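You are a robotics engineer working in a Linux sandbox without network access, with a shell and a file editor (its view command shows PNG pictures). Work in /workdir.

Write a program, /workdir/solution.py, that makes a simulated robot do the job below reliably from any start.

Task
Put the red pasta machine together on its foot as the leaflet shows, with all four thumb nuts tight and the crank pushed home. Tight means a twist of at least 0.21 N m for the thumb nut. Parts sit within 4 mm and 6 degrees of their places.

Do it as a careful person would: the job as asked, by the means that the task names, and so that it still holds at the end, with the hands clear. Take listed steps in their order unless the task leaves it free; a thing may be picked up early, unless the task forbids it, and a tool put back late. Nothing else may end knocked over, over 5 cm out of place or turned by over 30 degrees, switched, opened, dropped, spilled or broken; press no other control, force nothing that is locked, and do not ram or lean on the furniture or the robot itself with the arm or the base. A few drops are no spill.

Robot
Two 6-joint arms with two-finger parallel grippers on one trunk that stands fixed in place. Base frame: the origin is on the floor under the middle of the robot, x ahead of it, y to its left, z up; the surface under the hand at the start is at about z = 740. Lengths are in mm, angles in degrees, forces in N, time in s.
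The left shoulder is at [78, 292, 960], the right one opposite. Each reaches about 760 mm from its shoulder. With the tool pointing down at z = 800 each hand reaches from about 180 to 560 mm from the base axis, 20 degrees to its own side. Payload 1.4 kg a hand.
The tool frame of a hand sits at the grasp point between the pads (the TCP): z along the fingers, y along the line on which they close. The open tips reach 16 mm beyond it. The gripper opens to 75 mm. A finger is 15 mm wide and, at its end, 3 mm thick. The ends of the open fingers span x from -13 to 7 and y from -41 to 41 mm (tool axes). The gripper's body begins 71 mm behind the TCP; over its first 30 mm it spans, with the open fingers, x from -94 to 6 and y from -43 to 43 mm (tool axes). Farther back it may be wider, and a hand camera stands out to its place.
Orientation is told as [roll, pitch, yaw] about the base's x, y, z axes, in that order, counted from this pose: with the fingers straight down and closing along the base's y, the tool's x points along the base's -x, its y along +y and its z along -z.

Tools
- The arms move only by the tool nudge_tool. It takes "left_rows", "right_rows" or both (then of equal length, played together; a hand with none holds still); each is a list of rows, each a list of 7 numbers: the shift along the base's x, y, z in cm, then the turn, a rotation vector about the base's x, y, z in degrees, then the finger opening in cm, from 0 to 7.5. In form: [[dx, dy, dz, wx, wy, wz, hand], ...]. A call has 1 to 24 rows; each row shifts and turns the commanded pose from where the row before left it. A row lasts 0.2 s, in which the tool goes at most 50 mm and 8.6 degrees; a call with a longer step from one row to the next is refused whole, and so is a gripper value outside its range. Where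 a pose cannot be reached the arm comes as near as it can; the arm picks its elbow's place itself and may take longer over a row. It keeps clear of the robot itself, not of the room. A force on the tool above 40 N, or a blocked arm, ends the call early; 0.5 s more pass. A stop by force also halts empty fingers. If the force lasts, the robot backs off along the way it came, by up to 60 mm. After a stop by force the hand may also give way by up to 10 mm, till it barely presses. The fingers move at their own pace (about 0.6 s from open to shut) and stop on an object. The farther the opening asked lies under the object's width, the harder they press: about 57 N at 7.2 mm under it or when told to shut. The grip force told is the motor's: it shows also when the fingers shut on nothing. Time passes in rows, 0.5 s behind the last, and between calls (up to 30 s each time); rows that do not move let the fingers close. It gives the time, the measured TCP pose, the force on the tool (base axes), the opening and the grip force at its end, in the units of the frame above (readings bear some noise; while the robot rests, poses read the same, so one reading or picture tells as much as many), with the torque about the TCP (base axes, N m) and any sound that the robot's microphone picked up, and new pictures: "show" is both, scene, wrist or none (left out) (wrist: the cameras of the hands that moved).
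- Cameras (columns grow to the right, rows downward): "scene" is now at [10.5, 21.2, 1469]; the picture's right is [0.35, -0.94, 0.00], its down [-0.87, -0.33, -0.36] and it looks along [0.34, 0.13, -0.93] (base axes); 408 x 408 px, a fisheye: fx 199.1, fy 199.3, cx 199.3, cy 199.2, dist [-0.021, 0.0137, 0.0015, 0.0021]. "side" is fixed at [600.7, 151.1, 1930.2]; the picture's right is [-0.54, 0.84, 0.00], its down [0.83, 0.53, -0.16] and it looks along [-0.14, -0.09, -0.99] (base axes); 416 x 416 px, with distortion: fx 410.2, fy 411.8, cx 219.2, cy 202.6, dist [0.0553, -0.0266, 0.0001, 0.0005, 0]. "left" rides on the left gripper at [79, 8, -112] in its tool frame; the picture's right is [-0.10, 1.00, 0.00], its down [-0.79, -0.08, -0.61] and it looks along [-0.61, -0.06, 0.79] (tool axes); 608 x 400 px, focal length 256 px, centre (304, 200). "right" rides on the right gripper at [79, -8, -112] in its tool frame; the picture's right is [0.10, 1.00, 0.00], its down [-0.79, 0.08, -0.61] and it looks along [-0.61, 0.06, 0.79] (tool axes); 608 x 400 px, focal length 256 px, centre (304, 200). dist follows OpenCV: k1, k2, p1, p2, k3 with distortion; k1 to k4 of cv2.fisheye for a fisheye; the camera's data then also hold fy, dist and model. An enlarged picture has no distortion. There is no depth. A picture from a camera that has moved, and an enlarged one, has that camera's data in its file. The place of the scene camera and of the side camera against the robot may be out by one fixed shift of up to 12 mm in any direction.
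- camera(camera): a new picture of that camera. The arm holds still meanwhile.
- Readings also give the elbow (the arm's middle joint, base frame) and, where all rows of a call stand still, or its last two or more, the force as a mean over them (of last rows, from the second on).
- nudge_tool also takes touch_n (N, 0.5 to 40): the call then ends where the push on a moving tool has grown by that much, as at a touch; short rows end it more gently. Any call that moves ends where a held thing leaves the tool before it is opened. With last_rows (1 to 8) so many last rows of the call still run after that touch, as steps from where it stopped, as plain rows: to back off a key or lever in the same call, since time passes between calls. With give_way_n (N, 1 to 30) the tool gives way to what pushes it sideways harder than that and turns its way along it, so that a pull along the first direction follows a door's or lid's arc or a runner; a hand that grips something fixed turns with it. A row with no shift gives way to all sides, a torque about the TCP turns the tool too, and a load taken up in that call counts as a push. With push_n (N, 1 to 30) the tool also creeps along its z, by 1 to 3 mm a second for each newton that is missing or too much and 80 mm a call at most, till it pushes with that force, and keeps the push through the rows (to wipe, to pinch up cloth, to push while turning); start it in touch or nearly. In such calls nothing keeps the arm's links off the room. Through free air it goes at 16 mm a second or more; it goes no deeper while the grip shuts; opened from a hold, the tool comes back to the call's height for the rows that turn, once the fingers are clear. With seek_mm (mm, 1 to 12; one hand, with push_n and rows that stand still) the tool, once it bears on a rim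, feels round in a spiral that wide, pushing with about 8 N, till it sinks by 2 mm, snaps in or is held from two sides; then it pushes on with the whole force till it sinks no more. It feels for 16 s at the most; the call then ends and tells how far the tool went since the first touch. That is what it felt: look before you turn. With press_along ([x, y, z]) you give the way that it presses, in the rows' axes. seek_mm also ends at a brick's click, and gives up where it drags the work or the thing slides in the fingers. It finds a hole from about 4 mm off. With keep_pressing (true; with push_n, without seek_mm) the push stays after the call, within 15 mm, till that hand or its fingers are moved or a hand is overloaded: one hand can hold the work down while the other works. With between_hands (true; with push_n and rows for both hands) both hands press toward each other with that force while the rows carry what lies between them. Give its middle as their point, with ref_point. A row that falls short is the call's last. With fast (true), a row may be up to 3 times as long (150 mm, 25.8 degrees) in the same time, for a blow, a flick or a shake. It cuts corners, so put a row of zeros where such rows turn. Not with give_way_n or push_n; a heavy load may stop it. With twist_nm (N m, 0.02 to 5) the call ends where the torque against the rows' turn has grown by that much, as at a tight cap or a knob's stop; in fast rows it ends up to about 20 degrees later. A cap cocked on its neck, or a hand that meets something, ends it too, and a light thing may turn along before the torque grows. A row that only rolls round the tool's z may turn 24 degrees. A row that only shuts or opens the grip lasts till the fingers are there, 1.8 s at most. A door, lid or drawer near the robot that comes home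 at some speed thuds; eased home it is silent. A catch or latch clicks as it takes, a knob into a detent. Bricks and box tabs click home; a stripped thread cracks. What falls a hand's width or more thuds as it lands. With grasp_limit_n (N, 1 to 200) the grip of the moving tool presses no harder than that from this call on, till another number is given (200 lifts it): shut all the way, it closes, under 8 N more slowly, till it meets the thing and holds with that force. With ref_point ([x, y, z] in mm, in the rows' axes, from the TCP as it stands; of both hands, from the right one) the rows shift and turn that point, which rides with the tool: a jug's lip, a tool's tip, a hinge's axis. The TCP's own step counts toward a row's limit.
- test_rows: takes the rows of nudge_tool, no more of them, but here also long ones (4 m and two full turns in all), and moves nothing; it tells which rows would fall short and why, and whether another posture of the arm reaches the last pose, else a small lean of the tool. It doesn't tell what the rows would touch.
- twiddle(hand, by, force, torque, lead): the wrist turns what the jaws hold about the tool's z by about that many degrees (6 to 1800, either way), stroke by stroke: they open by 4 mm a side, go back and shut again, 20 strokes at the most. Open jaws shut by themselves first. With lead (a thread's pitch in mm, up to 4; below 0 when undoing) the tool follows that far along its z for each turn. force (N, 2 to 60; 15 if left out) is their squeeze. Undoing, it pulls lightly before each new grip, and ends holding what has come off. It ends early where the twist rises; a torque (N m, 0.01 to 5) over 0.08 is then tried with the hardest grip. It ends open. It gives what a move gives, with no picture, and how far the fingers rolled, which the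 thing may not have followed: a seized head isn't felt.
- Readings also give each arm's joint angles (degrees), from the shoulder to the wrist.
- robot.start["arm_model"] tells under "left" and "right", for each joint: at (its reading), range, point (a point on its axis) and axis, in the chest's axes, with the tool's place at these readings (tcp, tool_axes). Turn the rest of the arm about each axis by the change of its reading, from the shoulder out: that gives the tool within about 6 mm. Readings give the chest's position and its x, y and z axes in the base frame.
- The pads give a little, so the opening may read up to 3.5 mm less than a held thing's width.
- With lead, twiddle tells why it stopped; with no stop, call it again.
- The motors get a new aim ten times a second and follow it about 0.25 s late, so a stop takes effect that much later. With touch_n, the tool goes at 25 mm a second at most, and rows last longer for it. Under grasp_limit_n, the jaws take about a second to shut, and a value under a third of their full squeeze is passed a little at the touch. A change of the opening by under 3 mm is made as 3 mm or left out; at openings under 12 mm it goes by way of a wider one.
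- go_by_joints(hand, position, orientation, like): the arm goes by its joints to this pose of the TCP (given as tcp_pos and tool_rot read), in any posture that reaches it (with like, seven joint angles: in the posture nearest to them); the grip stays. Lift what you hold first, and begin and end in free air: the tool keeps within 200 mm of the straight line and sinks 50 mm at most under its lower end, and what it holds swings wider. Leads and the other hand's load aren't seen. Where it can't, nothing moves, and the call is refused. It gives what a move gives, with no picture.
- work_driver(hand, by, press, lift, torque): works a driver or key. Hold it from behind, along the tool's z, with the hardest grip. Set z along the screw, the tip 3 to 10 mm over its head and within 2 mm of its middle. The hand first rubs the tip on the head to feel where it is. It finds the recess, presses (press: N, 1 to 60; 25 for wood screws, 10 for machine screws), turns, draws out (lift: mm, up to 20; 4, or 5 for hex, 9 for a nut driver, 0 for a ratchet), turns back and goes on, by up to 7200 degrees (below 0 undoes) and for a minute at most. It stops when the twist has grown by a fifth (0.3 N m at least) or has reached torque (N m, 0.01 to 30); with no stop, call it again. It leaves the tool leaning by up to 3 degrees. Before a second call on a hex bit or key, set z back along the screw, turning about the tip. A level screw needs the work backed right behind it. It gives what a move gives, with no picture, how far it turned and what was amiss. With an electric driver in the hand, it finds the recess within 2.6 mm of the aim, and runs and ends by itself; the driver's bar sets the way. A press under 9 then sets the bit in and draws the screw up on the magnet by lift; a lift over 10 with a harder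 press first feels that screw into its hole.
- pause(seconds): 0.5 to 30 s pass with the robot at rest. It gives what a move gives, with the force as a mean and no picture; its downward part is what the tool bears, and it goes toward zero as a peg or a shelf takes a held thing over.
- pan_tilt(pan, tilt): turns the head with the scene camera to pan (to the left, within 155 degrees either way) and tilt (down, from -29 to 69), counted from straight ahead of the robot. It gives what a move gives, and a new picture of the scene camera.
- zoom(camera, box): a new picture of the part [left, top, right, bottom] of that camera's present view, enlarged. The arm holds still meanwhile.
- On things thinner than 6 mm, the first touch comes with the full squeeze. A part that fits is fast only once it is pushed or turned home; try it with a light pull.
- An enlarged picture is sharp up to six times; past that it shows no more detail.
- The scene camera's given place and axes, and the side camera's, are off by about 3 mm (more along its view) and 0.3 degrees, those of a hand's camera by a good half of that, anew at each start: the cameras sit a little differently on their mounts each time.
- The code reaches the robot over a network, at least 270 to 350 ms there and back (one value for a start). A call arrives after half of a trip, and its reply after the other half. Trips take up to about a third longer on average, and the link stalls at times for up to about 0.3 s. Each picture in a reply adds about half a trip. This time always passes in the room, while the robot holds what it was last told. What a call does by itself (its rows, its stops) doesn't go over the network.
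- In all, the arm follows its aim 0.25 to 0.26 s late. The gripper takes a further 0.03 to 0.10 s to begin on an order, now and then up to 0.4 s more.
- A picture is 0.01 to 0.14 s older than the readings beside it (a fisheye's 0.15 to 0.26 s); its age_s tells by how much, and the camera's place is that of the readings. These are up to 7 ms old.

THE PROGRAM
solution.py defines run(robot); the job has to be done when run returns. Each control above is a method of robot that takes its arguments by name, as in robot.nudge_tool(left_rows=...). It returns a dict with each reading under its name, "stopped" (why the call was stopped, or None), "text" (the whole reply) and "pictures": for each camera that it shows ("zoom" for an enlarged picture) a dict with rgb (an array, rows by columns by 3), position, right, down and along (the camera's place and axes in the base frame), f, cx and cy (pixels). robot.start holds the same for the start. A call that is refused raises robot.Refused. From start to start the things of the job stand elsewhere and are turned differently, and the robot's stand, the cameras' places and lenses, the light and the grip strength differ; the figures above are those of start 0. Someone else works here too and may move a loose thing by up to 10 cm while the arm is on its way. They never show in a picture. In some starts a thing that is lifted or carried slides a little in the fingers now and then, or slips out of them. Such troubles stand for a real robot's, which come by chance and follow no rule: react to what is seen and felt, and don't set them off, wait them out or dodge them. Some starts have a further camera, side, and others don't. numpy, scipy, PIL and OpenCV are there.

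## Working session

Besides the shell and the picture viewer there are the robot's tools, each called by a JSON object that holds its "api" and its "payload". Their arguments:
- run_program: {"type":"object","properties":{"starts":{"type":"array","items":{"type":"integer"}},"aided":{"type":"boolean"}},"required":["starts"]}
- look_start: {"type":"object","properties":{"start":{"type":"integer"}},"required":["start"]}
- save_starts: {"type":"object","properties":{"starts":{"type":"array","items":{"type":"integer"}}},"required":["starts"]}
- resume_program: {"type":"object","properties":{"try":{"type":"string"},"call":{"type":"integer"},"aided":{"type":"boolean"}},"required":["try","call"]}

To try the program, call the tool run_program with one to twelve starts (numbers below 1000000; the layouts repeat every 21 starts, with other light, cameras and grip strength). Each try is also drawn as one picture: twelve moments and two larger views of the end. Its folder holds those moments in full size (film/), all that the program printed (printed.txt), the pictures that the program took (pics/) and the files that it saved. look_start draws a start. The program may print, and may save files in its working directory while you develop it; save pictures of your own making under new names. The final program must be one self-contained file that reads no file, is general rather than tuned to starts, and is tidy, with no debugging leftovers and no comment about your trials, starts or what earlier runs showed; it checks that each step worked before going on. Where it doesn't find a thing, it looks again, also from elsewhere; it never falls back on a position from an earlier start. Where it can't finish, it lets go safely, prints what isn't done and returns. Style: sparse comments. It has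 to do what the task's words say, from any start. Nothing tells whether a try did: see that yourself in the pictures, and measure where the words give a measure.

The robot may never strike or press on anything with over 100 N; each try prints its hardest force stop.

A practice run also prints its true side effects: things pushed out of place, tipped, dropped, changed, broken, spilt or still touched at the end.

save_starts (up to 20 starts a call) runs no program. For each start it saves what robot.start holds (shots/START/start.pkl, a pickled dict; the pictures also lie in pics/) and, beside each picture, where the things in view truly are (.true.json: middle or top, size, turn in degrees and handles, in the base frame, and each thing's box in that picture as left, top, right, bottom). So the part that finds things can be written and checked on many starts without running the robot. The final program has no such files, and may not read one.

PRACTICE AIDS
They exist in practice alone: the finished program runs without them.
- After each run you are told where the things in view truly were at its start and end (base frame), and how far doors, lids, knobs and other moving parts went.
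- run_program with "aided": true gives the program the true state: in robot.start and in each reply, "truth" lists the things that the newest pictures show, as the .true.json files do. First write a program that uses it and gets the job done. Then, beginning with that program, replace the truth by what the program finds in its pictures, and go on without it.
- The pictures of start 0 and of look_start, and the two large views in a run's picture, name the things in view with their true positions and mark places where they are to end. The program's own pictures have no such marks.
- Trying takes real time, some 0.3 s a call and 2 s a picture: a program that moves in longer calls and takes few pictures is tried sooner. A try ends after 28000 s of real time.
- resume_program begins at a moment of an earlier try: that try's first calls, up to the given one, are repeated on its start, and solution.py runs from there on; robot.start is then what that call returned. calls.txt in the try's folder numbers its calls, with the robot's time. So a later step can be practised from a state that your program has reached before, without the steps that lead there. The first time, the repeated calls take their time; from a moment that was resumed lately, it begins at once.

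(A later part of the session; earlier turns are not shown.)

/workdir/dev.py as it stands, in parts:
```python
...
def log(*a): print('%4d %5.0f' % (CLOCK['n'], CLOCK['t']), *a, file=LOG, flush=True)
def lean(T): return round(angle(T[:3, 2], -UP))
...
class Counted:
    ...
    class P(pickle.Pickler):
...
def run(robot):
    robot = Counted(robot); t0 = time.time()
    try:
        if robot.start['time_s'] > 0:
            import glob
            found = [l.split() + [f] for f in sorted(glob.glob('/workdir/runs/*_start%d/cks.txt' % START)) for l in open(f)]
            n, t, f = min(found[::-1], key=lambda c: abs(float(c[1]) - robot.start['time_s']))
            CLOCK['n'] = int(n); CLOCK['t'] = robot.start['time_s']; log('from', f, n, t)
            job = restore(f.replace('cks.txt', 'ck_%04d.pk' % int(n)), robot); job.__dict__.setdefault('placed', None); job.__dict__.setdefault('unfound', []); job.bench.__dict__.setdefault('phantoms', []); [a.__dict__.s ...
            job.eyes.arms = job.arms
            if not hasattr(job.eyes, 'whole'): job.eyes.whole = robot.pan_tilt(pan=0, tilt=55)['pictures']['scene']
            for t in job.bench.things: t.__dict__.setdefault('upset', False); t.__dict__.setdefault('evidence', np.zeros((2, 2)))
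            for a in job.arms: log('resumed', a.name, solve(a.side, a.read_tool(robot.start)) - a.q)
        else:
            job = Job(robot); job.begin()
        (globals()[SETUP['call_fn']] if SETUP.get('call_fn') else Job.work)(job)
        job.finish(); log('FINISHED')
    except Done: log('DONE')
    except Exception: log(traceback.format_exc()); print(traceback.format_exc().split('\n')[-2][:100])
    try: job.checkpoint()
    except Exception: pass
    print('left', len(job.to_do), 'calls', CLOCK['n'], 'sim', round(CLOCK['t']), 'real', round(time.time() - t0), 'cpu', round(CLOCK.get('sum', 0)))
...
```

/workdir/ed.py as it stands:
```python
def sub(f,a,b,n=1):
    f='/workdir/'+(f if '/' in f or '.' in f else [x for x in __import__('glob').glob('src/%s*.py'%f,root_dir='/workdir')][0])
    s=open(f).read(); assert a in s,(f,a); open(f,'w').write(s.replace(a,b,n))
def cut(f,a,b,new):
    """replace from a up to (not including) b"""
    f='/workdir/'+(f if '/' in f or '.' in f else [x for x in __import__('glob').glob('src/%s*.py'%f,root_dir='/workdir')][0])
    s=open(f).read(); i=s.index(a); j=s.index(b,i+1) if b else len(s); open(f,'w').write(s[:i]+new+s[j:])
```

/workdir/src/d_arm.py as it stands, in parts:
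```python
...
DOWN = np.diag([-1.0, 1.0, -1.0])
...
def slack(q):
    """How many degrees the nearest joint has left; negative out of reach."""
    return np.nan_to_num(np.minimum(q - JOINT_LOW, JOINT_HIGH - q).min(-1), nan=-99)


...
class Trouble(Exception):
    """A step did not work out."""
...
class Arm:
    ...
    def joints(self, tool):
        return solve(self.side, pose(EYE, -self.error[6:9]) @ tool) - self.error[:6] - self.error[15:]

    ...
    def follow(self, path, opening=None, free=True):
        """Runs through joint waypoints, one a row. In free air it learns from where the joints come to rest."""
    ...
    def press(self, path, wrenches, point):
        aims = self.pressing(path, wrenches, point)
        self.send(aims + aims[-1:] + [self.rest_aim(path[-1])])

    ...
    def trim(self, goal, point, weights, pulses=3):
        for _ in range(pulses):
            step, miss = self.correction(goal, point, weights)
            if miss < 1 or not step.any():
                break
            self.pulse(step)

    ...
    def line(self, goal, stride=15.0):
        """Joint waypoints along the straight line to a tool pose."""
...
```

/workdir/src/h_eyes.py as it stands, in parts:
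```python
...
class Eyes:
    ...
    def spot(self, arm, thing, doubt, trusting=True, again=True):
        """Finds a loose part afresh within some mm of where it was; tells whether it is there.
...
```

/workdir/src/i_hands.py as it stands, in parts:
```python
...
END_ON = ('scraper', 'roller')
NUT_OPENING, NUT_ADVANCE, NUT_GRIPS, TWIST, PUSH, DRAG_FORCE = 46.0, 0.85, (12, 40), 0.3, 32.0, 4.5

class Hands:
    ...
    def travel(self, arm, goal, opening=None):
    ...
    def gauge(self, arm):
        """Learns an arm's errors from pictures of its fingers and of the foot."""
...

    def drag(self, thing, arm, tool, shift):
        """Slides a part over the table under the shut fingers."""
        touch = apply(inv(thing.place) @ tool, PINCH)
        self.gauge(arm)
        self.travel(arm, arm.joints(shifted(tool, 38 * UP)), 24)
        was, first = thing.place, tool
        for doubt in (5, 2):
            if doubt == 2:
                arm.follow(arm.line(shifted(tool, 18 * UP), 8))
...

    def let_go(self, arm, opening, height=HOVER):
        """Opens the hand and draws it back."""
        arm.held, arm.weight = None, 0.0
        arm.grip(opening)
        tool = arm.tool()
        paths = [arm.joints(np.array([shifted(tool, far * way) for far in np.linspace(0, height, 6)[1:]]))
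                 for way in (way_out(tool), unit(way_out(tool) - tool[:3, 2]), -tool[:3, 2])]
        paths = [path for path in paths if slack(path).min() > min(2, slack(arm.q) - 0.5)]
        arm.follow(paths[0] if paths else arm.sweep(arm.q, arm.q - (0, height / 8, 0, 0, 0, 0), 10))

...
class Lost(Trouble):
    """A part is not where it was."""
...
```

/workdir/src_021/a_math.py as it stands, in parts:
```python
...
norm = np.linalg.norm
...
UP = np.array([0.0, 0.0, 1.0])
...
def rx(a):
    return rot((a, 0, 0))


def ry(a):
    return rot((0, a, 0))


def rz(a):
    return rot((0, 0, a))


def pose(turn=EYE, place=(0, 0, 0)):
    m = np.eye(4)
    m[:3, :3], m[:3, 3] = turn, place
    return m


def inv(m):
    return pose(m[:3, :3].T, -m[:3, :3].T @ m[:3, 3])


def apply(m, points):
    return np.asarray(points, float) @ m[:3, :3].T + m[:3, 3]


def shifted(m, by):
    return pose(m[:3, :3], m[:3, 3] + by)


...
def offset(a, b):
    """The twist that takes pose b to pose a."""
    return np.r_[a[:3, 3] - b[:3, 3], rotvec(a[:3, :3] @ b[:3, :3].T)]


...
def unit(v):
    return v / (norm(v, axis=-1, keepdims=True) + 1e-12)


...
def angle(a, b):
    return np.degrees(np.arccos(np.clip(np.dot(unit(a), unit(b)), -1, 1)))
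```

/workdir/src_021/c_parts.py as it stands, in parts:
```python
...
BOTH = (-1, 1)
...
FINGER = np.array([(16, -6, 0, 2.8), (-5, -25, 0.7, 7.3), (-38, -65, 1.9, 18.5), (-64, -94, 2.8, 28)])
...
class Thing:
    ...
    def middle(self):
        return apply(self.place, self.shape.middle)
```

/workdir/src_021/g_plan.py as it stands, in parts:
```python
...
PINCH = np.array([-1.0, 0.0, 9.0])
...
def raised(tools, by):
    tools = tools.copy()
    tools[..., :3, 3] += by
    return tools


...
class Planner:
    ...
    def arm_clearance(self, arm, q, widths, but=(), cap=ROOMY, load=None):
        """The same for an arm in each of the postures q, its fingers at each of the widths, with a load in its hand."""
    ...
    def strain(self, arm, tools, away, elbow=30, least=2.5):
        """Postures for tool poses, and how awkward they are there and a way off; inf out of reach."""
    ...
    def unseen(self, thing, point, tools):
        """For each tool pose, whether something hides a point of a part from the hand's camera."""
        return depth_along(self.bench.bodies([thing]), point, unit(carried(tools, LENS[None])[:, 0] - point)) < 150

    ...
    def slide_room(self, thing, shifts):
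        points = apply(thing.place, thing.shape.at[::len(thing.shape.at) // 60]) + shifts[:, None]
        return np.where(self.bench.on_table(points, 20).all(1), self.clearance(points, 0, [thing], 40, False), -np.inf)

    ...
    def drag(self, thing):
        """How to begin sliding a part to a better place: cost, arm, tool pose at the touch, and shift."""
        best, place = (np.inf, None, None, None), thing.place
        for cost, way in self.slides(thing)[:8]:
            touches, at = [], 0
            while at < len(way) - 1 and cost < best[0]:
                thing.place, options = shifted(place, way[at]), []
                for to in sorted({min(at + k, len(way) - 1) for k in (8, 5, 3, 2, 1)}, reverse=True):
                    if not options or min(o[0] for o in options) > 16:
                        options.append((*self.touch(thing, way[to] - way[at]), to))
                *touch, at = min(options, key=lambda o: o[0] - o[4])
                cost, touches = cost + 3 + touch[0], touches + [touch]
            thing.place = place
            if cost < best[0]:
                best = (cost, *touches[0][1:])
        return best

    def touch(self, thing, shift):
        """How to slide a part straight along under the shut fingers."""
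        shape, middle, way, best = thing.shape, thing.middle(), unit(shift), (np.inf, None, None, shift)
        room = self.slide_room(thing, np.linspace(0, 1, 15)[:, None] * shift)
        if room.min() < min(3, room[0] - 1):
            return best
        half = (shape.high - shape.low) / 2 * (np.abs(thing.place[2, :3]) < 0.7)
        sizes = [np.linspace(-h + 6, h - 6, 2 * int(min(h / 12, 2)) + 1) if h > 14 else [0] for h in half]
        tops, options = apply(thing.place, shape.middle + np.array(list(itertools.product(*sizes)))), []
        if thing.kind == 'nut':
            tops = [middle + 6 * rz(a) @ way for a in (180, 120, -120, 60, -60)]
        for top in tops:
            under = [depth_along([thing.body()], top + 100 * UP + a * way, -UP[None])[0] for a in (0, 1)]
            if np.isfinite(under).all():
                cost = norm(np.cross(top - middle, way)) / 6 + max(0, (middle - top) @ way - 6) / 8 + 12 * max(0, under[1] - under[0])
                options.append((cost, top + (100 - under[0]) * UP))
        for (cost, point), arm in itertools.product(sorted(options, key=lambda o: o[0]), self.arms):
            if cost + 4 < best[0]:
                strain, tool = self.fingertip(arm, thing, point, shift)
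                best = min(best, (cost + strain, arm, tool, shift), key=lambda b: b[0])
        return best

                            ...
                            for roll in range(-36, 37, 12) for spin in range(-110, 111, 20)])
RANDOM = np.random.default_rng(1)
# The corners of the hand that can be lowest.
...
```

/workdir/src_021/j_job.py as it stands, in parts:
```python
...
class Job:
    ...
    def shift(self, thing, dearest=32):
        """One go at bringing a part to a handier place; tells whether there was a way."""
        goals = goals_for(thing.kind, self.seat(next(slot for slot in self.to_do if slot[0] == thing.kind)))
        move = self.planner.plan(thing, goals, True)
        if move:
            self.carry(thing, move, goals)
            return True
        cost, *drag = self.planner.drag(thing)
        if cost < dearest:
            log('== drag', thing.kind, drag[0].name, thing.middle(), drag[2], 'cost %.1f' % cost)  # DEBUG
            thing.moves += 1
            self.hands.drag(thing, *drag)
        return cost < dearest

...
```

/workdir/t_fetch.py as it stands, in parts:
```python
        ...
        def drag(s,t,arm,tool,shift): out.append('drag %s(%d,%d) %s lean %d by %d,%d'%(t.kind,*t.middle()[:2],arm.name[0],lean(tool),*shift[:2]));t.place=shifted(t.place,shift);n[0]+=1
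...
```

```bash
cd /workdir && cat t_fetch.py lib.py ed.py mk.sh && sed -n 1,75p src/f_bench.py && cat src/a_math.py | head -60
```

```text
from lib import *
def pc(P,t): return min([v[1][0] for v in P.pickable(t,P.grasps(t.kind),t.place).values()],default=np.inf)
def log(*a): pass
for s in [int(a) for a in sys.argv[1:]] or range(21):
    b,P=world(s);out=[];job=Job.__new__(Job);job.bench,job.planner,job.arms=b,P,P.arms;job.to_do=[x for st in STEPS for x in st];t0=time.time();n=[0]
    class H:
        def drag(s,t,arm,tool,shift): out.append('drag %s(%d,%d) %s lean %d by %d,%d'%(t.kind,*t.middle()[:2],arm.name[0],lean(tool),*shift[:2]));t.place=shifted(t.place,shift);n[0]+=1
    def carry(t,m,g):
        sl=rotvec(inv(m.grip)@m.tool);n[0]+=1
        if m.cost>21 or norm(sl)>1 or m.rough: out.append('%s%s(%d,%d) %s c%d %d>%d%s'%('' if m.target.final else '~',t.kind,*t.middle()[:2],m.arm.name[0],m.cost,lean(t.place@m.tool),lean(m.target.place@m.grip),' SLANT %d,%d'%(sl[0],sl[2]) if norm(sl)>1 else ''))
        t.place=m.target.place;t.moves+=1
        if m.target.final: t.place=m.target.seat;t.fitted=True;job.to_do.pop(0)
    job.hands,job.carry=H(),carry
    try:
        while job.clear_back(): pass
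        while job.to_do and n[0]<60: job.mount(job.to_do[0][0],job.seat(job.to_do[0]))
    except Trouble as e: out.append('!!! %s'%e)
    print('L%d moves %d %.0fs:'%(s,n[0],time.time()-t0),'; '.join(out),flush=True)
import glob,pickle,sys,time,os
exec(''.join(open(f).read() for f in sorted(glob.glob('/workdir/src/*.py'))))
np.set_printoptions(precision=2,suppress=True,linewidth=200)
from truth import truth
from mont import mont
def load(p):
    d=pickle.load(open(p+'.pkl','rb'));d['rgb']=cv2.imread(p+'.png')[:,:,::-1].copy();return d
NAMES={'dial side frame':'dial frame','crank side frame':'crank frame','dough chute':'chute','steel roller':'roller','brass bearing':'bearing','thumb nut':'nut'}
def true_things(s):
    out=[]
    for t in truth(s):
        k=NAMES.get(t['name'],t['name']);R=rz(t['yaw']+(270 if k=='crank frame' else 90))
        if k=='crank':R=R@ry(-90)
        m=SHAPES[k].middle.copy()
        if 'frame' in k:m[1]=6
        th=Thing(k,pose(R,np.array(t['centre'])-R@m));th.tilt=t['tilt'];out.append(th)
    return out
def draw(v,bodies,screens=(),k=1,im=None,col=(255,255,0)):
    if im is None: im=cv2.resize(v.rgb[:,:,::-1],None,fx=k,fy=k,interpolation=cv2.INTER_CUBIC)
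    for p in v.edges(bodies,screens)[1]: cv2.circle(im,tuple(((p+.5)*k*8-4).astype(int)),5,col,-1,cv2.LINE_AA,3)
    return im
class FakeRobot:
    def __init__(s,n): s.start=pickle.load(open(f'/workdir/shots/{n}/start.pkl','rb'))
KNOWN={}
def world(s):
    T,F,table,walls=pickle.load(open(f'/workdir/sv/{s}.world','rb'));b=Bench();b.things=[Thing(k,p) for k,p in T];b.fixtures={k:Thing(k,p) for k,p in F.items()};b.table,b.walls=table,walls
    r=FakeRobot(s);P=Planner(b,[Arm(r,h) for h in SIDES]);P.known=KNOWN;return b,P
def lean(T): return round(angle(T[:3,2],-UP))
def named():
    d = {('shape', k): v for k, v in SHAPES.items()}; d.update({('finger', k): v for k, v in FINGERS.items()}); d['rail', 0] = RAIL
    d.update({('class', k): v for k, v in globals().items() if isinstance(v, type)}); return d
def restore(path, robot=None):
    d = named(); d['robot', 0] = robot; d['none', 0] = None; d['dict', 0] = {}
    class U(pickle.Unpickler):
        def persistent_load(s, k): return d[k]
    return U(open(path, 'rb')).load()
def zoomfile(run,n):
    calls=[l.split() for l in open(f'{run}/calls.txt')];zs=[int(c[0]) for c in calls if c[-1]=='zoom'];fs=sorted(glob.glob(f'{run}/pics/*_zoom.png'),key=lambda f:int(os.path.basename(f).split('_')[0]))
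    return fs[zs.index(n)-(len(zs)-len(fs))]
def noted(path):
    d=restore(path);run=os.path.dirname(os.path.dirname(path));n=int(os.path.basename(path)[:4])
    d['view']=View(dict(rgb=cv2.imread(zoomfile(run,n))[:,:,::-1].copy(),f=d['f'],cx=d['centre'][0]+.5,cy=d['centre'][1]+.5),d['place']);return d
def log(*a): print(*a)
def topdown(b,k=0.55,marks=()):
    im=np.full((int(680*k),int(1300*k),3),40,np.uint8)
    px=lambda p: np.int32(np.c_[(650-p[:,1])*k,(880-p[:,0])*k])
    pl,h=b.table; cv2.fillConvexPoly(im,px(apply(pl,[(h[0],h[1],0),(h[0],-h[1],0),(-h[0],-h[1],0),(-h[0],h[1],0)])),(80,110,80))
    col={RED:(40,40,200),BRASS:(30,190,230),BLUE:(255,90,30),BLACK:(0,0,0),WOOD:(90,140,190),PALE:(210,210,210),MIRROR:(210,210,210)}
    for sh,pl in b.bodies():
        for p in sorted(sh.pieces,key=lambda p:apply(pl,p.corners)[:,2].max()): cv2.fillConvexPoly(im,cv2.convexHull(px(apply(pl,p.corners))),col[p.material])
    for s in (1,-1): cv2.circle(im,tuple(px(np.array([[60,300*s]]))[0].tolist()),int(680*k),(150,150,0),1)
    for m in marks: cv2.circle(im,tuple(px(np.array([m]))[0].tolist()),14,(255,0,255),1)
    return im
def moves(run):
    out=[];f=open(f'/workdir/runs/{run}/moves.pk','rb')
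    while True:
        try: out.append(pickle.load(f))
        except EOFError: return out
def scatter(x,y,c,title,xr,yr,cr=(40,120),w=250,h=230):
    im=np.full((h,w,3),255,np.uint8);px=lambda a,b:(int((a-xr[0])/(xr[1]-xr[0])*w),int(h-(b-yr[0])/(yr[1]-yr[0])*h))
    for k in range(-9,10):
        col=(120,120,120) if k==0 else (225,225,225)
        cv2.line(im,px(k,yr[0]),px(k,yr[1]),col);cv2.line(im,px(xr[0],k),px(xr[1],k),col)
    for a,b,v in zip(x,y,c): cv2.circle(im,px(a,b),2,cv2.applyColorMap(np.uint8([[np.clip((v-cr[0])/(cr[1]-cr[0]),0,1)*255]]),cv2.COLORMAP_JET)[0,0].tolist(),-1)
    cv2.putText(im,title,(3,12),0,0.42,(0,0,0));cv2.rectangle(im,(0,0),(w-1,h-1),(0,0,0));return im
def sub(f,a,b,n=1):
    f='/workdir/'+(f if '/' in f or '.' in f else [x for x in __import__('glob').glob('src/%s*.py'%f,root_dir='/workdir')][0])
    s=open(f).read(); assert a in s,(f,a); open(f,'w').write(s.replace(a,b,n))
def cut(f,a,b,new):
    """replace from a up to (not including) b"""
    f='/workdir/'+(f if '/' in f or '.' in f else [x for x in __import__('glob').glob('src/%s*.py'%f,root_dir='/workdir')][0])
    s=open(f).read(); i=s.index(a); j=s.index(b,i+1) if b else len(s); open(f,'w').write(s[:i]+new+s[j:])
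#!/bin/bash
# usage: mk.sh '{"until":10}' [extra.py]
cd /workdir; echo "${1:-{\}}" > setup.json; cat src/*.py dev.py $2 > solution.py; python -c "import ast;ast.parse(open('solution.py').read())"; python -m pyflakes solution.py 2>/dev/null | grep -v 'redefinition\|imported but' | head


# ---------------------------------------------------------------- what stands on the table

FRAMES = ('dial frame', 'crank frame')
PARTS = {'dial frame': 1, 'crank frame': 1, 'chute': 1, 'scraper': 2, 'bearing': 4, 'roller': 2, 'yoke': 2, 'nut': 4,
         'hopper': 1, 'crank': 1}
MAIN_MATERIAL = {'dial frame': RED, 'crank frame': RED, 'yoke': RED, 'bearing': BRASS, 'scraper': BLUE, 'crank': WOOD,
                 'chute': PALE, 'hopper': PALE, 'roller': PALE, 'nut': BLACK}
# After how many degrees about the upright a part looks the same again.
PERIOD = {'scraper': 180, 'bearing': 180, 'roller': 180, 'yoke': 180, 'hopper': 180, 'nut': 30}
# The ways a part can lie, the usual one first.
FRAME_RESTS = [EYE, rx(90), rx(-70), rx(180), ry(90)]
RESTS = {'dial frame': FRAME_RESTS, 'crank frame': FRAME_RESTS, 'chute': [EYE, ry(90), ry(206)],
         'scraper': [EYE, ry(90), ry(180)], 'bearing': [EYE, rx(90), ry(90), rx(180)], 'roller': [EYE],
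         'yoke': [EYE, rx(90), rx(168)], 'nut': [EYE, rx(180), rx(90)], 'hopper': [EYE, rx(180), ry(70)],
         'crank': [ry(-90), ry(90)]}


def nearest_rest(thing):
    return max(RESTS[thing.kind], key=lambda rest: rest[2] @ thing.place[2, :3])


def levelled(thing):
    """The turn of a part that lies flat about as this one does."""
    rest = nearest_rest(thing)
    return rz(yaw_of(thing.place[:3, :3] @ rest.T)) @ rest


class Sighting:
    def __init__(self, view, kind, place, fit):
        area, agreement, self.shown, _ = view.match(SHAPES[kind], [place], 0)[0]
        self.kind, self.place, self.fit, self.quality, self.agreement = kind, place, fit, fit.quality, agreement
        self.score, self.outline = area * fit.quality, fit.count * (fit.quality - 0.55) / view.scale(fit.centre)
        self.worth, self.sharp = self.score + 6 * self.outline, fit.quality > 0.62 and self.outline > 8
        self.good = agreement > 0.2 and fit.quality > 0.52 and agreement + fit.quality > 0.95 and self.shown > 0.12


class Bench:
    """The table, the walls beside it and the things on it."""

    def __init__(self):
        self.things, self.phantoms, self.fixtures, self.walls, self.table = [], [], {}, [], None

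    @property
    def foot(self):
        return self.fixtures['foot']

    def bodies(self, but=()):
        return [t.body() for t in [*self.fixtures.values(), *self.things] if t not in but]

    def missing(self):
        kinds = [t.kind for t in self.things]
        short = [kind for kind, count in PARTS.items() if kinds.count(kind) < count]
        return list(dict.fromkeys([*FRAMES, *short])) if set(short) & set(FRAMES) else short

    def on_table(self, points, margin=0.0):
        place, half = self.table
        return (np.abs(apply(inv(place), points)[..., :2]) < half - margin).all(-1)

    def floor(self, points):
        """The height of what a thing would rest on, under each point."""
        if 'rack' not in self.fixtures:
            return np.full(points.shape[:-1], TABLE_Z)
        board = SHAPES['rack'].pieces[0].high
        return TABLE_Z + board[2] * (np.abs(apply(inv(self.fixtures['rack'].place), points)) < board)[..., :2].all(-1)

    def rested(self, shape, turn, at, rock=False):
        """The pose of a shape that rests with its middle above a point; with rock, it tips along its length."""
        places = []
        for tip in np.arange(-14, 15, 1.0) if rock else [0]:
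            tipped = rot(unit(np.cross(UP, turn[:, 1])) * tip) @ turn
            place = pose(tipped, np.r_[at[:2], 0] - tipped @ shape.middle)
            points = apply(place, shape.at if rock else shape.corners)
            lift = np.max((self.floor(points) if rock else TABLE_Z) - points[:, 2])
"""Puts the red pasta machine together as the leaflet shows (mm, degrees, N)."""
import copy
import itertools

import cv2
import numpy as np
from scipy.sparse.csgraph import dijkstra
from scipy.spatial import ConvexHull
from scipy.spatial.transform import Rotation

cv2.setNumThreads(1)
norm = np.linalg.norm
EYE = np.eye(3)
UP = np.array([0.0, 0.0, 1.0])
TABLE_Z = 740.0


# ---------------------------------------------------------------- poses

def rot(vector):
    return cv2.Rodrigues(np.radians(np.asarray(vector, float)))[0]


def rotvec(matrix):
    return np.degrees(Rotation.from_matrix(matrix[:3, :3]).as_rotvec())


def rx(a):
    return rot((a, 0, 0))


def ry(a):
    return rot((0, a, 0))


def rz(a):
    return rot((0, 0, a))


def pose(turn=EYE, place=(0, 0, 0)):
    m = np.eye(4)
    m[:3, :3], m[:3, 3] = turn, place
    return m


def inv(m):
    return pose(m[:3, :3].T, -m[:3, :3].T @ m[:3, 3])


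def apply(m, points):
    return np.asarray(points, float) @ m[:3, :3].T + m[:3, 3]


def shifted(m, by):
    return pose(m[:3, :3], m[:3, 3] + by)


def nudged(m, twist, about=None):
    """m shifted by twist[:3] and turned by twist[3:] about a point (its own origin if none is given)."""
    about = m[:3, 3] if about is None else about
```

```bash
cd /workdir && cat src/b_shapes.py && grep -h -E "== drag|dragged|above" runs/021_start*/log.txt | cut -c1-200 | head -30
```

```text
# ---------------------------------------------------------------- shapes

GREEN, RED, BRASS, BLUE, BLACK, WOOD, PALE, MIRROR, ANY = range(9)


class Piece:
    """A convex solid of one material."""

    def __init__(self, points, material):
        hull = ConvexHull(np.asarray(points, float))
        _, first, face = np.unique(hull.equations.round(4) + 0.0, axis=0, return_index=True, return_inverse=True)
        self.normals, self.levels = hull.equations[first, :3], -hull.equations[first, 3]
        self.corners, self.material = hull.points[hull.vertices], material
        self.low, self.high = self.corners.min(0), self.corners.max(0)
        self.edges = [(*hull.points[np.delete(hull.simplices[i], k)], self.normals[face[i]], self.normals[face[j]])
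                      for i, near in enumerate(hull.neighbors) for k, j in enumerate(near)
                      if i < j and face[i] != face[j]]

    def distance(self, points):
        outside = norm(np.maximum(self.low - points, points - self.high).clip(0), axis=-1)
        return np.maximum((points @ self.normals.T - self.levels).max(-1), np.where(outside > 0, outside, -np.inf))


def box(x, y, z, material):
    return Piece(list(itertools.product(x, y, z)), material)


def prism(outline, span, axis, material):
    return Piece([np.insert(np.array(p, float), axis, s) for p in outline for s in span], material)


def ring(centre, radius, axis, sides=20):
    a = (np.arange(sides) + 0.5) * 2 * np.pi / sides
    return np.insert(radius * np.c_[np.cos(a), np.sin(a)], axis, 0, 1) + centre


def lathe(centre, profile, axis, material, sides=20):
    return Piece(np.vstack([ring(centre + EYE[axis] * at, r, axis, sides) for at, r in profile]), material)


def loop(points, normal, closed=True):
    """A line drawn on a face: the rim of a hole, a pocket or a slot."""
    points = np.asarray(points, float)
    ends = zip(points, np.roll(points, -1, 0)) if closed else zip(points, points[1:])
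    return [(a, b, np.array(normal, float), np.array(normal, float)) for a, b in ends]


class Shape:
    """Convex pieces with points sampled along their outer edges."""

    def __init__(self, pieces, lines=(), step=2.5):
        self.pieces = pieces
        corners = np.vstack([p.corners for p in pieces])
        self.low, self.high = corners.min(0), corners.max(0)
        self.middle, self.radius = (self.low + self.high) / 2, norm(self.high - self.low) / 2
        self.corners, self.materials = corners, np.unique([p.material for p in pieces])
        rows = []
        for drawn, edges in [(0, p.edges) for p in pieces] + [(1, lines)]:
            for a, b, n1, n2 in edges:
                n = int(np.ceil(norm(b - a) / step))
                rows += [np.r_[a + (b - a) * (i + 0.5) / n, unit(b - a), n1, n2, drawn, norm(b - a) / n]
                         for i in range(n)]
        rows = np.array(rows)
        at, tangent, n1, drawn = rows[:, :3], rows[:, 3:6], rows[:, 6:9], rows[:, 12] > 0
        around = np.radians(np.arange(16) * 22.5 + 11.25)[:, None, None]
        probes = at + 0.15 * (n1 * np.cos(around) + np.cross(tangent, n1) * np.sin(around))
        filled = (self.distance(probes) < 0).sum(0)
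        self.crease = drawn | (filled > 8) | (np.sum(n1 * rows[:, 9:12], 1) < 0.85)
        keep = drawn | (filled < 15) & ((filled != 8) | ~self.crease)
        rows, self.crease = rows[keep], self.crease[keep]
        self.at, self.tangent, self.n1, self.n2 = (rows[:, i:i + 3] for i in (0, 3, 6, 9))
        self.length = rows[:, 13]

    def distance(self, points):
        return np.min([p.distance(points) for p in self.pieces], 0)

    def cast(self, origin, rays):
        """How far each ray runs till it meets the shape, and the material there."""
        depth, material = np.full(len(rays), np.inf), np.full(len(rays), ANY)
        rays = np.where(np.abs(rays) < 1e-9, 1e-9, rays)
        for p in self.pieces:
            a, b = (p.low - origin) / rays, (p.high - origin) / rays
            near = np.flatnonzero(np.minimum(a, b).max(1).clip(0) <= np.maximum(a, b).min(1))
            if len(near):
                slope = rays[near] @ p.normals.T
                t = (p.levels - p.normals @ origin) / np.where(np.abs(slope) < 1e-12, 1e-12, slope)
                enter, leave = np.where(slope < 0, t, 0).max(1), np.where(slope >= 0, t, np.inf).min(1)
                hit = (enter < leave) & (enter < depth[near])
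                depth[near[hit]], material[near[hit]] = enter[hit], p.material
        return depth, material

  11    11 == drag nut left [635.63  73.73 748.5 ] [ 15 -45   0] cost 45.7
  30    56 == drag nut left [635.94  73.73 748.5 ] [ 15 -75   0] cost 37.9
  38    79    above [-1.45 -1.42  1.1   2.32 -0.87  0.92] lean 38 [19.2  60.44 65.7  13.8  89.91 26.01]
  39    84    dragged [ 19.98 -75.6    0.11  -0.73  -0.95   0.09] of [ 15 -75   0] [ 2.3 -1.   0.1]
  73   146 == drag nut right [739.81 -48.48 748.5 ] [-120    0    0] cost 21.0
  79   165    above [-0.55 -0.19  0.06 -0.08  0.09 -0.03] lean 60 [ 21.4   78.02  49.2   -8.03  79.09 -67.83]
  81   173    dragged [-125.76   -4.23  -14.59   -0.54    2.25   -0.54] of [-120    0    0] [-1.2 -0.6 -1.5]
  95   184 == drag nut right [716.9  -48.22 748.49] [-90   0   0] cost 19.8
  97   196 == drag nut right [716.41 -48.7  753.11] [-120    0    0] cost 21.9
 102   206    above [-0.57 -0.87  0.46  0.08 -0.08 -0.02] lean 54 [ 22.12  74.9   50.13   0.22  78.77 -67.51]
 104   214    dragged [-127.64   -5.77  -16.1    -0.77    2.64   -0.46] of [-120    0    0] [ 0.   0.3 -2. ]
  33    70 == drag nut right [738.34 -49.08 748.5 ] [-75 -75   0] cost 27.5
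  37    80 == drag nut right [748.29 -41.82 752.12] [-45 -45   0] cost 27.1
  44    98    above [-0.74 -0.22 -1.24  0.99 -0.04  0.89] lean 59 [ 15.95  81.79  46.08 -10.04  83.49  88.76]
  45   102    dragged [-52.13 -43.57 -14.4   -0.79   2.46   0.78] of [-45 -45   0] [ 0.6 -0.3 -0.7]
  58   114 == drag nut right [739.76 -48.29 748.5 ] [-75 -75   0] cost 28.8
  62   130 == drag nut right [743.86 -44.48 749.47] [-75 -75   0] cost 34.1
  68   141    above [ 0.08  0.55 -2.33  0.07  0.02 -0.72] lean 60 [ 18.83  83.51  33.27   1.36  76.46 -29.32]
  70   148    dragged [-82.8  -74.27 -14.71  -0.45   2.46   0.25] of [-75 -75   0] [ 1.4 -0.4 -0.7]
  11    11 == drag nut right [617.6  -40.63 748.5 ] [  0 -60   0] cost 20.1
  23    49    above [-0.72  0.02  0.04 -0.25  0.16  0.21] lean 44 [ 19.23  70.17  47.51  24.89  61.28 -18.93]
  24    54    dragged [ -2.01 -61.29  -9.55  -0.83   0.68  -0.47] of [  0 -60   0] [-1.5 -0.6 -1. ]
```

```bash
cd /workdir && sed -n 75,150p src/f_bench.py && ls runs | tail -12 && sed -n 1,200p runs/021_start28/log.txt | awk '$1>=30 && $1<=72' | cut -c1-190
```

```text
            lift = np.max((self.floor(points) if rock else TABLE_Z) - points[:, 2])
            places.append((lift, shifted(place, lift * UP)))
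        return min(places, key=lambda p: p[0])[1]

    def near_rack(self, shape, place):
        return self.floor(apply(place, shape.at[::4])).max() > TABLE_Z

    def slid(self, view, shape, place, shift, rise=0.001):
        """The place moved so that it shifts by so many pixels: over the table, and by the share rise up or down."""
        middle = apply(place, shape.middle)
        ray = view.rays(view.pixels(middle) + shift)
        weighted = ray / (1, 1, rise ** 2)
        return shifted(place, view.eye + ray * (weighted @ (middle - view.eye)) / (weighted @ ray) - middle)

    def sight(self, view, kind, place, screens, sway=0.0):
        """Settles a guess at a part on the picture's edges and rates it; sway is the camera's doubt in height."""
        shape = SHAPES[kind]
        middle = apply(place, shape.middle)
        raised = shifted(place, view.ground(view.pixels(middle), middle[2] + 8) - middle)
        loose = kind in ('scraper', 'roller') and self.near_rack(shape, raised)
        place = raised if loose else place
        first, tilt = int(np.clip(4 * view.scale(place[:3, 3]), 6, 14)), 0.3 + sway / 2
        for _ in range(1 + loose):
            if loose:
                level = rot(np.cross(UP, place[:3, 1]) * np.degrees(place[2, 1])) @ place[:3, :3]
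                pixel = view.pixels(apply(place, shape.middle))
                for _ in range(2):
                    place = self.rested(shape, level, view.ground(pixel, apply(place, shape.middle)[2]), True)
            doubt = spread(rz(yaw_of(place)), 6, 6, 0.3 + sway * (1 + loose), tilt + 3 * loose,
                           tilt + 10 * loose * (kind == 'scraper'), 8)
            fit = view.fit([(shape, place)], doubt, screens, reaches=(first, first * 2 // 3, 4))
            place = fit.motion @ place
        return Sighting(view, kind, place, fit)

    def settle(self, view, kind, place, screens, doubt):
        """The same for a part whose place is known within some mm."""
        first = int(np.clip(1.5 * doubt * view.scale(place[:3, 3]), 6, 16))
        tilt = 0.3 * doubt + 4 * (kind == 'scraper')
        covariance = spread(rz(yaw_of(place)), doubt, doubt, 0.5 * doubt, 0.3 * doubt, tilt, doubt)
        fit = view.fit([(SHAPES[kind], place)], covariance, screens, reaches=(first, first * 2 // 3, 5, 4))
        return Sighting(view, kind, fit.motion @ place, fit)

    def refind(self, view, thing, screens, doubt):
        """The best sighting of a part that lies within some mm of where it was, and at about the same height."""
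        starts, height = [thing.place], thing.middle()[2]
        for reach, step in ((4.5, 0), (2, 1), (1.5, 0.6), (1, 0.3))[:4 if doubt > 3 else 2]:
            middle = apply(starts[-1], thing.shape.middle)
            places = [nudged(starts[-1], np.r_[0, 0, 0, yaw * UP], middle) for yaw in np.unique(np.array([-1, 0, 1]) * step * doubt)]
            (*_, shift), best = max(zip(view.match(thing.shape, places, reach * doubt), places), key=lambda r: r[0][0] * (1 + r[0][1]))
            starts.append(self.slid(view, thing.shape, best, shift, 0.25))
        ray = unit(apply(starts[-1], thing.shape.middle) - view.eye)
        starts += [shifted(starts[-1], s * 0.8 * doubt * ray / max(-ray[2], 0.4)) for s in BOTH]
        return max((self.settle(view, thing.kind, start, screens, doubt) for start in starts),
                   key=lambda s: s.worth - 0.06 * abs(s.worth) * ((apply(s.place, thing.shape.middle)[2] - height) / doubt) ** 2)

    def in_machine(self, thing):
        return thing.middle()[2] > TABLE_Z + 35 and (np.abs(apply(inv(self.foot.place), thing.middle())[:2]) < (88, 108)).all()

    def search(self, view, kind, turns, pixel, reach, screens, sway=0.0, tries=3):
        """The best sightings of a part in one of these turns, near a pixel."""
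        shape = SHAPES[kind]
        height = apply(self.rested(shape, turns[0], UP), shape.middle)[2]
        places = [self.rested(shape, turn, view.ground(pixel, height)) for turn in turns]
        ranked = sorted(zip(view.match(shape, places, reach), places), key=lambda r: -r[0][0])
        chosen = []
        for (area, agreement, _, shift), place in ranked:
            if len(chosen) < tries and area > 0.6 * ranked[0][0][0] and agreement > 0.15 and all(
                    norm(offset(place, other)[3:]) > 20 for other, _ in chosen):
                chosen.append((place, self.slid(view, shape, place, shift)))
        return [self.sight(view, kind, place, screens, sway) for _, place in chosen]

    def turns(self, kind, rest):
        step = min(30.0, 420 / SHAPES[kind].radius)
        period = PERIOD.get(kind, 360) if rest[2, 2] ** 2 > 0.99 else 360
        return [rz(yaw) @ rest for yaw in np.linspace(0, period, int(period / step), endpoint=False)]

018_start20
018_start4
019_start20
020_start0
020_start16
020_start18
020_start19
021_start21
021_start28
021_start30
021_start37
021_start41
  30    63      load [ 0.36 -0.82  3.67  2.    0.73 -0.14] q 0.86 n 827
  31    66    set down at [ 5.16 10.35  9.19  2.5  -0.7   0.02]
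  33    70 CHECKPOINT 19
  33    70 == drag nut right [738.34 -49.08 748.5 ] [-75 -75   0] cost 27.5
  34    72    reset moved [-0.04  0.01 -0.01 -0.01  0.02  0.03]
  36    80   travel right 26 rows; miss [-0.22  1.97 -1.58  0.03 -0.34 -0.2 ] [  0.82  -1.62 -11.82] bias [ 0.1  -0.53  0.    0.03  0.08  0.13]
  37    80      spot [(array([ 9.58,  6.63,  3.66, -4.35,  2.43, -2.88]), 'agree 0.48 q 0.69 shown 1.00')]
  37    80 TROUBLE out of reach
  37    80 CHECKPOINT 19
  37    80 == drag nut right [748.29 -41.82 752.12] [-45 -45   0] cost 27.1
  39    90   travel right 29 rows; miss [ 0.22 -1.43  0.87 -0.85  0.23  0.09] [ 1.8   2.79 13.81] bias [ 0.05 -0.23 -0.22  0.25  0.02  0.11]
  40    90      spot [(array([-6.95, -4.86, -0.43,  3.88, -3.7 , -8.67]), 'agree 0.63 q 0.83 shown 1.00')]
  42    94      spot [(array([-0.35, -0.62,  1.06,  0.22,  0.16,  0.05]), 'agree 0.62 q 0.82 shown 0.73')]
  44    98      pulse [-0.52  0.    0.   -1.05 -1.73  0.  ] got [-0.49 -0.03  0.12 -0.87 -1.67  0.05]
  44    98    above [-0.74 -0.22 -1.24  0.99 -0.04  0.89] lean 59 [ 15.95  81.79  46.08 -10.04  83.49  88.76]
  45   102    dragged [-52.13 -43.57 -14.4   -0.79   2.46   0.78] of [-45 -45   0] [ 0.6 -0.3 -0.7]
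  48   106      others [(0, 0, np.False_, array([0.01, 0.  , 1.  ]))]
  48   106      spot [(array([  3.4 , -37.51,   0.  ,   0.  ,   0.  ,   0.  ]), 'agree 0.00 q 0.00 shown 0.00')]
  48   106 CHECKPOINT 19
  49   112   travel right 20 rows; miss [-0.06 -0.13 -0.22 -0.02 -0.2   0.2 ] [-0.59  0.43  2.51] bias [ 0.04 -0.27 -0.19  0.2   0.05  0.06]
  58   114    found [('nut', array([739.76, -48.29, 748.5 ]), array([-0., -0.,  1.]))] missing []
  58   114 == drag nut right [739.76 -48.29 748.5 ] [-75 -75   0] cost 28.8
  58   114       cpu 2.7
  59   127   travel right 21 rows; miss [-0.17 -0.77  0.47 -0.92 -0.11  0.05] [ 3.44 -0.65  8.64] bias [ 0.08 -0.07 -0.31  0.43  0.08  0.04]
  60   127      others [(173, 51, np.True_, array([ 0., -0.,  1.])), (155, 36, np.True_, array([-0., -0.,  1.]))]
  60   127      spot [(array([  3.63,   1.56,   3.41,  -0.27,  -0.01, -12.99]), 'agree 0.32 q 0.85 shown 1.00')]
  62   130      spot [(array([ 2.09,  2.69,  0.51, -0.01,  0.04, -0.33]), 'agree 0.30 q 0.82 shown 1.00')]
  62   130 TROUBLE out of reach
  62   130 CHECKPOINT 19
  62   130 == drag nut right [743.86 -44.48 749.47] [-75 -75   0] cost 34.1
  63   133   travel right 3 rows; miss [ 0.15 -0.89 -0.44  0.26  0.02  0.03] [ 2.2   2.76 13.36] bias [ 0.04  0.04 -0.14  0.4   0.08  0.04]
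  64   133      spot [(array([-1.48, -1.86, -0.42, -0.01,  0.  , -0.42]), 'agree 0.37 q 0.85 shown 1.00')]
  66   137      spot [(array([-1.29, -0.07,  0.64,  0.03, -0.03, -0.26]), 'agree 0.33 q 0.80 shown 1.00')]
  68   141      pulse [ 0.    0.    0.   -0.93  0.54  0.63] got [ 0.06 -0.09  0.17 -0.84  0.67  0.57]
  68   141    above [ 0.08  0.55 -2.33  0.07  0.02 -0.72] lean 60 [ 18.83  83.51  33.27   1.36  76.46 -29.32]
  70   148    dragged [-82.8  -74.27 -14.71  -0.45   2.46   0.25] of [-75 -75   0] [ 1.4 -0.4 -0.7]
```

```bash
cd /workdir && cp -r src src_topdrag && python - <<'E'
from ed import *
cut('g_','    def touch(self, thing, shift):','RANDOM = ','''    def touch(self, thing, shift, arms, like=None):
        """How to push a part along with the shut fingers, best turned like a given tool: cost, arm, tool, normal and shift."""
        best, room = (np.inf, None, None, None, shift), self.slide_room(thing, np.linspace(0, 1, 15)[:, None] * shift)
        if room.min() < min(3, room[0] - 1):
            return best
        heading, points = rz(np.degrees(np.arctan2(shift[1], shift[0]))), apply(thing.place, thing.shape.at)
        points, normals = points[np.abs((points - thing.middle()) @ heading[:, 1]) < 2], PUSH_NORMALS @ heading.T
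        tools = raised(pose(heading) @ PUSH_TOOLS, points[np.argmin(normals @ points.T, 1)])
        costs = PUSH_COSTS if like is None else PUSH_COSTS + 5 * norm(tools[:, :3, :3] - like[:3, :3], axis=(1, 2))
        for arm in arms:
            cost = costs + np.maximum(*[self.strain(arm, raised(tools, at), 38 * UP, 25, 2)[1] for at in (-3 * normals, shift)])
            i = np.argsort(cost)[:min((cost < best[0]).sum(), 400)]
            room = np.full(len(i), 6.0)
            for back, share in ((5, 0), (0, 1), (0, 0), (0, 0.5), (0, 0.25), (0, 0.75)):
                if len(i):
                    q = arm.joints(raised(tools[i], share * shift - back * normals[i]))
                    room = np.minimum(room, self.arm_clearance(arm, q, [0], [] if back else [thing], 6))
                    i, room = i[room > 0.5], room[room > 0.5]
            if len(i):
                cost = cost[i] + 8 / room + 5 * self.unseen(thing, thing.middle(), raised(tools[i], 25 * UP))
                k = i[np.argmin(cost)]
                best = min(best, (cost.min(), arm, tools[k], normals[k], shift), key=lambda b: b[0])
        return best


def pushes():
    """Tool poses in which a finger's outer face overhangs the origin to push it along x, with its normals and their costs."""
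    rows = []
    for slope, swing, yaw, s in itertools.product((14, 17, 20, 23, 26, 30, 35, 42, 50, 60, 70), range(-72, 73, 12), (0, -13, 13), BOTH):
        face = rz(yaw) @ ry(90 - slope)
        turn = face @ rx(swing) @ ry(-12) @ rz(-90 * s) @ DOWN
        for x, z, cost in ((-1, 9, 5), (-4, 4, 2), (-7, -2, 0)):
            contact = (x, s * np.interp(-z, -FINGER[:, 0], FINGER[:, 3]), z)
            rows.append((pose(turn, -turn @ contact), face[:, 0], cost + abs(yaw) / 5 + (max(36 - slope, 0) / 7) ** 2))
    return map(np.array, zip(*rows))


PUSH_TOOLS, PUSH_NORMALS, PUSH_COSTS = pushes()
''')
sub('g_','''"""How to begin sliding a part to a better place: cost, arm, tool pose at the touch, and shift."""
        best, place = (np.inf, None, None, None), thing.place''','''"""The cost of sliding a part to a better place, and the first push on the way there."""
        best, place = (np.inf, None), thing.place''')
sub('g_','self.touch(thing, way[to] - way[at]), to))','self.touch(thing, way[to] - way[at], self.arms), to))')
sub('g_','key=lambda o: o[0] - o[4])','key=lambda o: o[0] - o[-1])')
cut('i_','    def drag(self, thing, arm, tool, shift):','    def let_go','''    def drag(self, thing, arm, tool, normal, shift):
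        """Pushes a part over the table with the back of the shut fingers."""
        self.gauge(arm)
        self.travel(arm, arm.joints(shifted(tool, 40 * UP)), 0)
        was = thing.middle()
        for doubt, height in ((5, 20), (2, 0)):
            if not self.eyes.spot(arm, thing, doubt) and doubt == 5:
                raise Lost(thing)
            cost, _, tool, normal, _ = self.planner.touch(thing, shift, [arm], tool)
            log('   touch %.1f' % cost, thing.middle(), normal)  # DEBUG
            if np.isinf(cost) or norm(thing.middle() - was) > 25:
                raise Trouble(f'the {thing.kind} is not as it seemed')
            start = shifted(tool, height * UP - 4 * normal)
            if norm(offset(start, arm.tool())[3:]) > 6:
                self.travel(arm, arm.joints(shifted(start, 20 * UP)))
            arm.follow(arm.line(start, 8))
        arm.trim(start, apply(start, PINCH), np.diag([0.5, 0.5, 0.5, 0.1, 0.1, 0.1]), 2)
        log('   above', offset(arm.tool(), start), 'lean', lean(tool), arm.q)  # DEBUG
        gone = np.r_[0, 1, 2.5, np.arange(5, norm(shift) + 4, 5.0)]
        path = arm.joints(np.array([shifted(tool, far * unit(shift) - min(far / 2, 3) * UP - max(3 - far, 0) * normal) for far in gone]))
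        if slack(path).min() < -1:
            raise Trouble('out of reach')
        arm.press(path, np.outer(np.minimum(gone / 10, 1), np.r_[0.4 * (unit(shift) - UP), 0, 0, 0]), (0, 0, 10))
        log('   dragged', offset(arm.tool(), tool), 'of', shift, arm.force)  # DEBUG
        thing.place, thing.upset = shifted(thing.place, (arm.tool()[:3, 3] - tool[:3, 3]) * (1, 1, 0)), True
        arm.follow(arm.line(shifted(arm.tool(), 36 * UP), 8), free=False)
        if not self.eyes.spot(arm, thing, 8, False):
            self.bench.things.remove(thing)

''')
sub('i_','TWIST, PUSH, DRAG_FORCE = 46.0, 0.85, (12, 40), 0.3, 32.0, 4.5','TWIST, PUSH = 46.0, 0.85, (12, 40), 0.3, 32.0')
sub('j_','drag[2],','drag[3],')
sub('t_fetch.py',"def drag(s,t,arm,tool,shift): out.append('drag %s(%d,%d) %s lean %d by %d,%d'%(t.kind,*t.middle()[:2],arm.name[0],lean(tool),*shift[:2]))","def drag(s,t,arm,tool,nn,shift): out.append('DRAG %s(%d,%d) %s lean %d beta %d z %d el %d by %d,%d c%d'%(t.kind,*t.middle()[:2],arm.name[0],lean(tool),angle(nn,-UP),(inv(tool)@np.r_[t.middle()+8.5*UP-14*unit(shift),1])[2],arm.joints(tool)[2],*shift[:2],P.touch(t,shift,[arm])[0]))")
sub('t_fetch.py',"if m.cost>21 or norm(sl)>1 or m.rough:","if m.cost>26 or norm(sl)>1:")
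sub('dev.py',"[a.__dict__.setdefault('calls', 99) for a in job.arms]","[a.__dict__.setdefault('adrift', False) for a in job.arms]")
E
export OMP_NUM_THREADS=1 OPENBLAS_NUM_THREADS=1
(timeout 560 python t_fetch.py 7 0 2 3 5 8 9 10 > o1.txt 2>&1 &  timeout 560 python t_fetch.py 12 16 11 14 15 19 18 > o2.txt 2>&1; wait); cat o1.txt o2.txt
```

```text
== drag nut right [747.23 -37.27 748.5 ] [-15 -15   0] cost 79.6
== drag nut right [732.23 -52.27 748.5 ] [-30 -30   0] cost 55.6
== drag nut right [702.23 -82.27 748.5 ] [-75 -60   0] cost 35.0
L7 moves 29 41s: DRAG nut(747,-37) r lean 65 beta 14 z 9 el 26 by -15,-15 c27; DRAG nut(732,-52) r lean 57 beta 23 z 9 el 34 by -30,-30 c15; DRAG nut(702,-82) r lean 44 beta 35 z 8 el 28 by -75,-60 c15; ~scraper(649,-383) r c14 17>9 SLANT 14,0
L0 moves 21 23s: !!! no nut can be reached
== drag nut right [ 775.91 -307.61  748.5 ] [-120    0    0] cost 31.4
L2 moves 28 38s: ~crank frame(686,-537) r c36 45>45; ~yoke(397,431) l c10 15>0 SLANT -14,0; DRAG nut(775,-307) r lean 58 beta 20 z 4 el 37 by -120,0 c12
== drag nut right [ 733.1  -496.52  748.49] [-120   60    0] cost 22.4
L3 moves 26 20s: ~bearing(715,469) l c17 36>18 SLANT 29,19; DRAG nut(733,-496) r lean 55 beta 26 z 3 el 40 by -120,60 c9
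== drag nut right [ 749.56 -383.32  748.5 ] [-120    0    0] cost 19.6
L5 moves 24 14s: ~scraper(742,-165) r c25 36>18 SLANT -29,20; ~dial frame(717,-43) r c22 49>36 SLANT -29,20; DRAG nut(749,-383) r lean 52 beta 26 z -1 el 38 by -120,0 c7
== drag chute left [406.24  25.5  757.86] [-30   0   0] cost 17.6
L8 moves 23 30s: DRAG chute(406,25) l lean 53 beta 26 z 34 el 132 by -30,0 c6; !!! no nut can be reached
== drag nut right [ 756.68 -451.85  748.49] [-120    0    0] cost 30.0
== drag nut right [ 774.33 -364.32  748.5 ] [-120    0    0] cost 32.5
L9 moves 24 16s: ~scraper(643,-154) r c20 19>9 SLANT -14,19; DRAG nut(756,-451) r lean 57 beta 23 z 4 el 36 by -120,0 c11; DRAG nut(774,-364) r lean 58 beta 20 z 4 el 34 by -120,0 c13
L10 moves 3 6s: !!! no chute can be reached
L12 moves 22 24s: !!! no nut can be reached
L16 moves 21 23s: ~dial frame(664,43) l c16 41>36 SLANT 14,-19; ~crank frame(753,-101) r c23 48>18 SLANT 41,20; ~yoke(536,558) l c10 18>9 SLANT -14,0; !!! no nut can be reached
== drag nut right [ 747.87 -448.27  748.5 ] [-120   30    0] cost 22.7
L11 moves 23 20s: ~yoke(599,531) l c11 31>27 SLANT -14,0; DRAG nut(747,-448) r lean 56 beta 23 z -1 el 36 by -120,30 c9
== drag nut right [ 769.91 -426.75  748.5 ] [-120    0    0] cost 33.7
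L14 moves 24 18s: DRAG nut(769,-426) r lean 60 beta 20 z 5 el 32 by -120,0 c14
== drag nut right [ 729.02 -420.08  748.49] [-120    0    0] cost 16.2
L15 moves 26 31s: ~crank frame(742,-22) r c19 54>54 SLANT 0,-20; ~yoke(463,510) l c10 15>0 SLANT -14,0; DRAG nut(729,-420) r lean 48 beta 30 z -1 el 44 by -120,0 c4
== drag nut right [ 774.3 -346.7  748.5] [-120    0    0] cost 31.5
L19 moves 25 23s: DRAG nut(774,-346) r lean 58 beta 20 z 4 el 36 by -120,0 c13
L18 moves 5 6s: !!! no scraper can be reached
```

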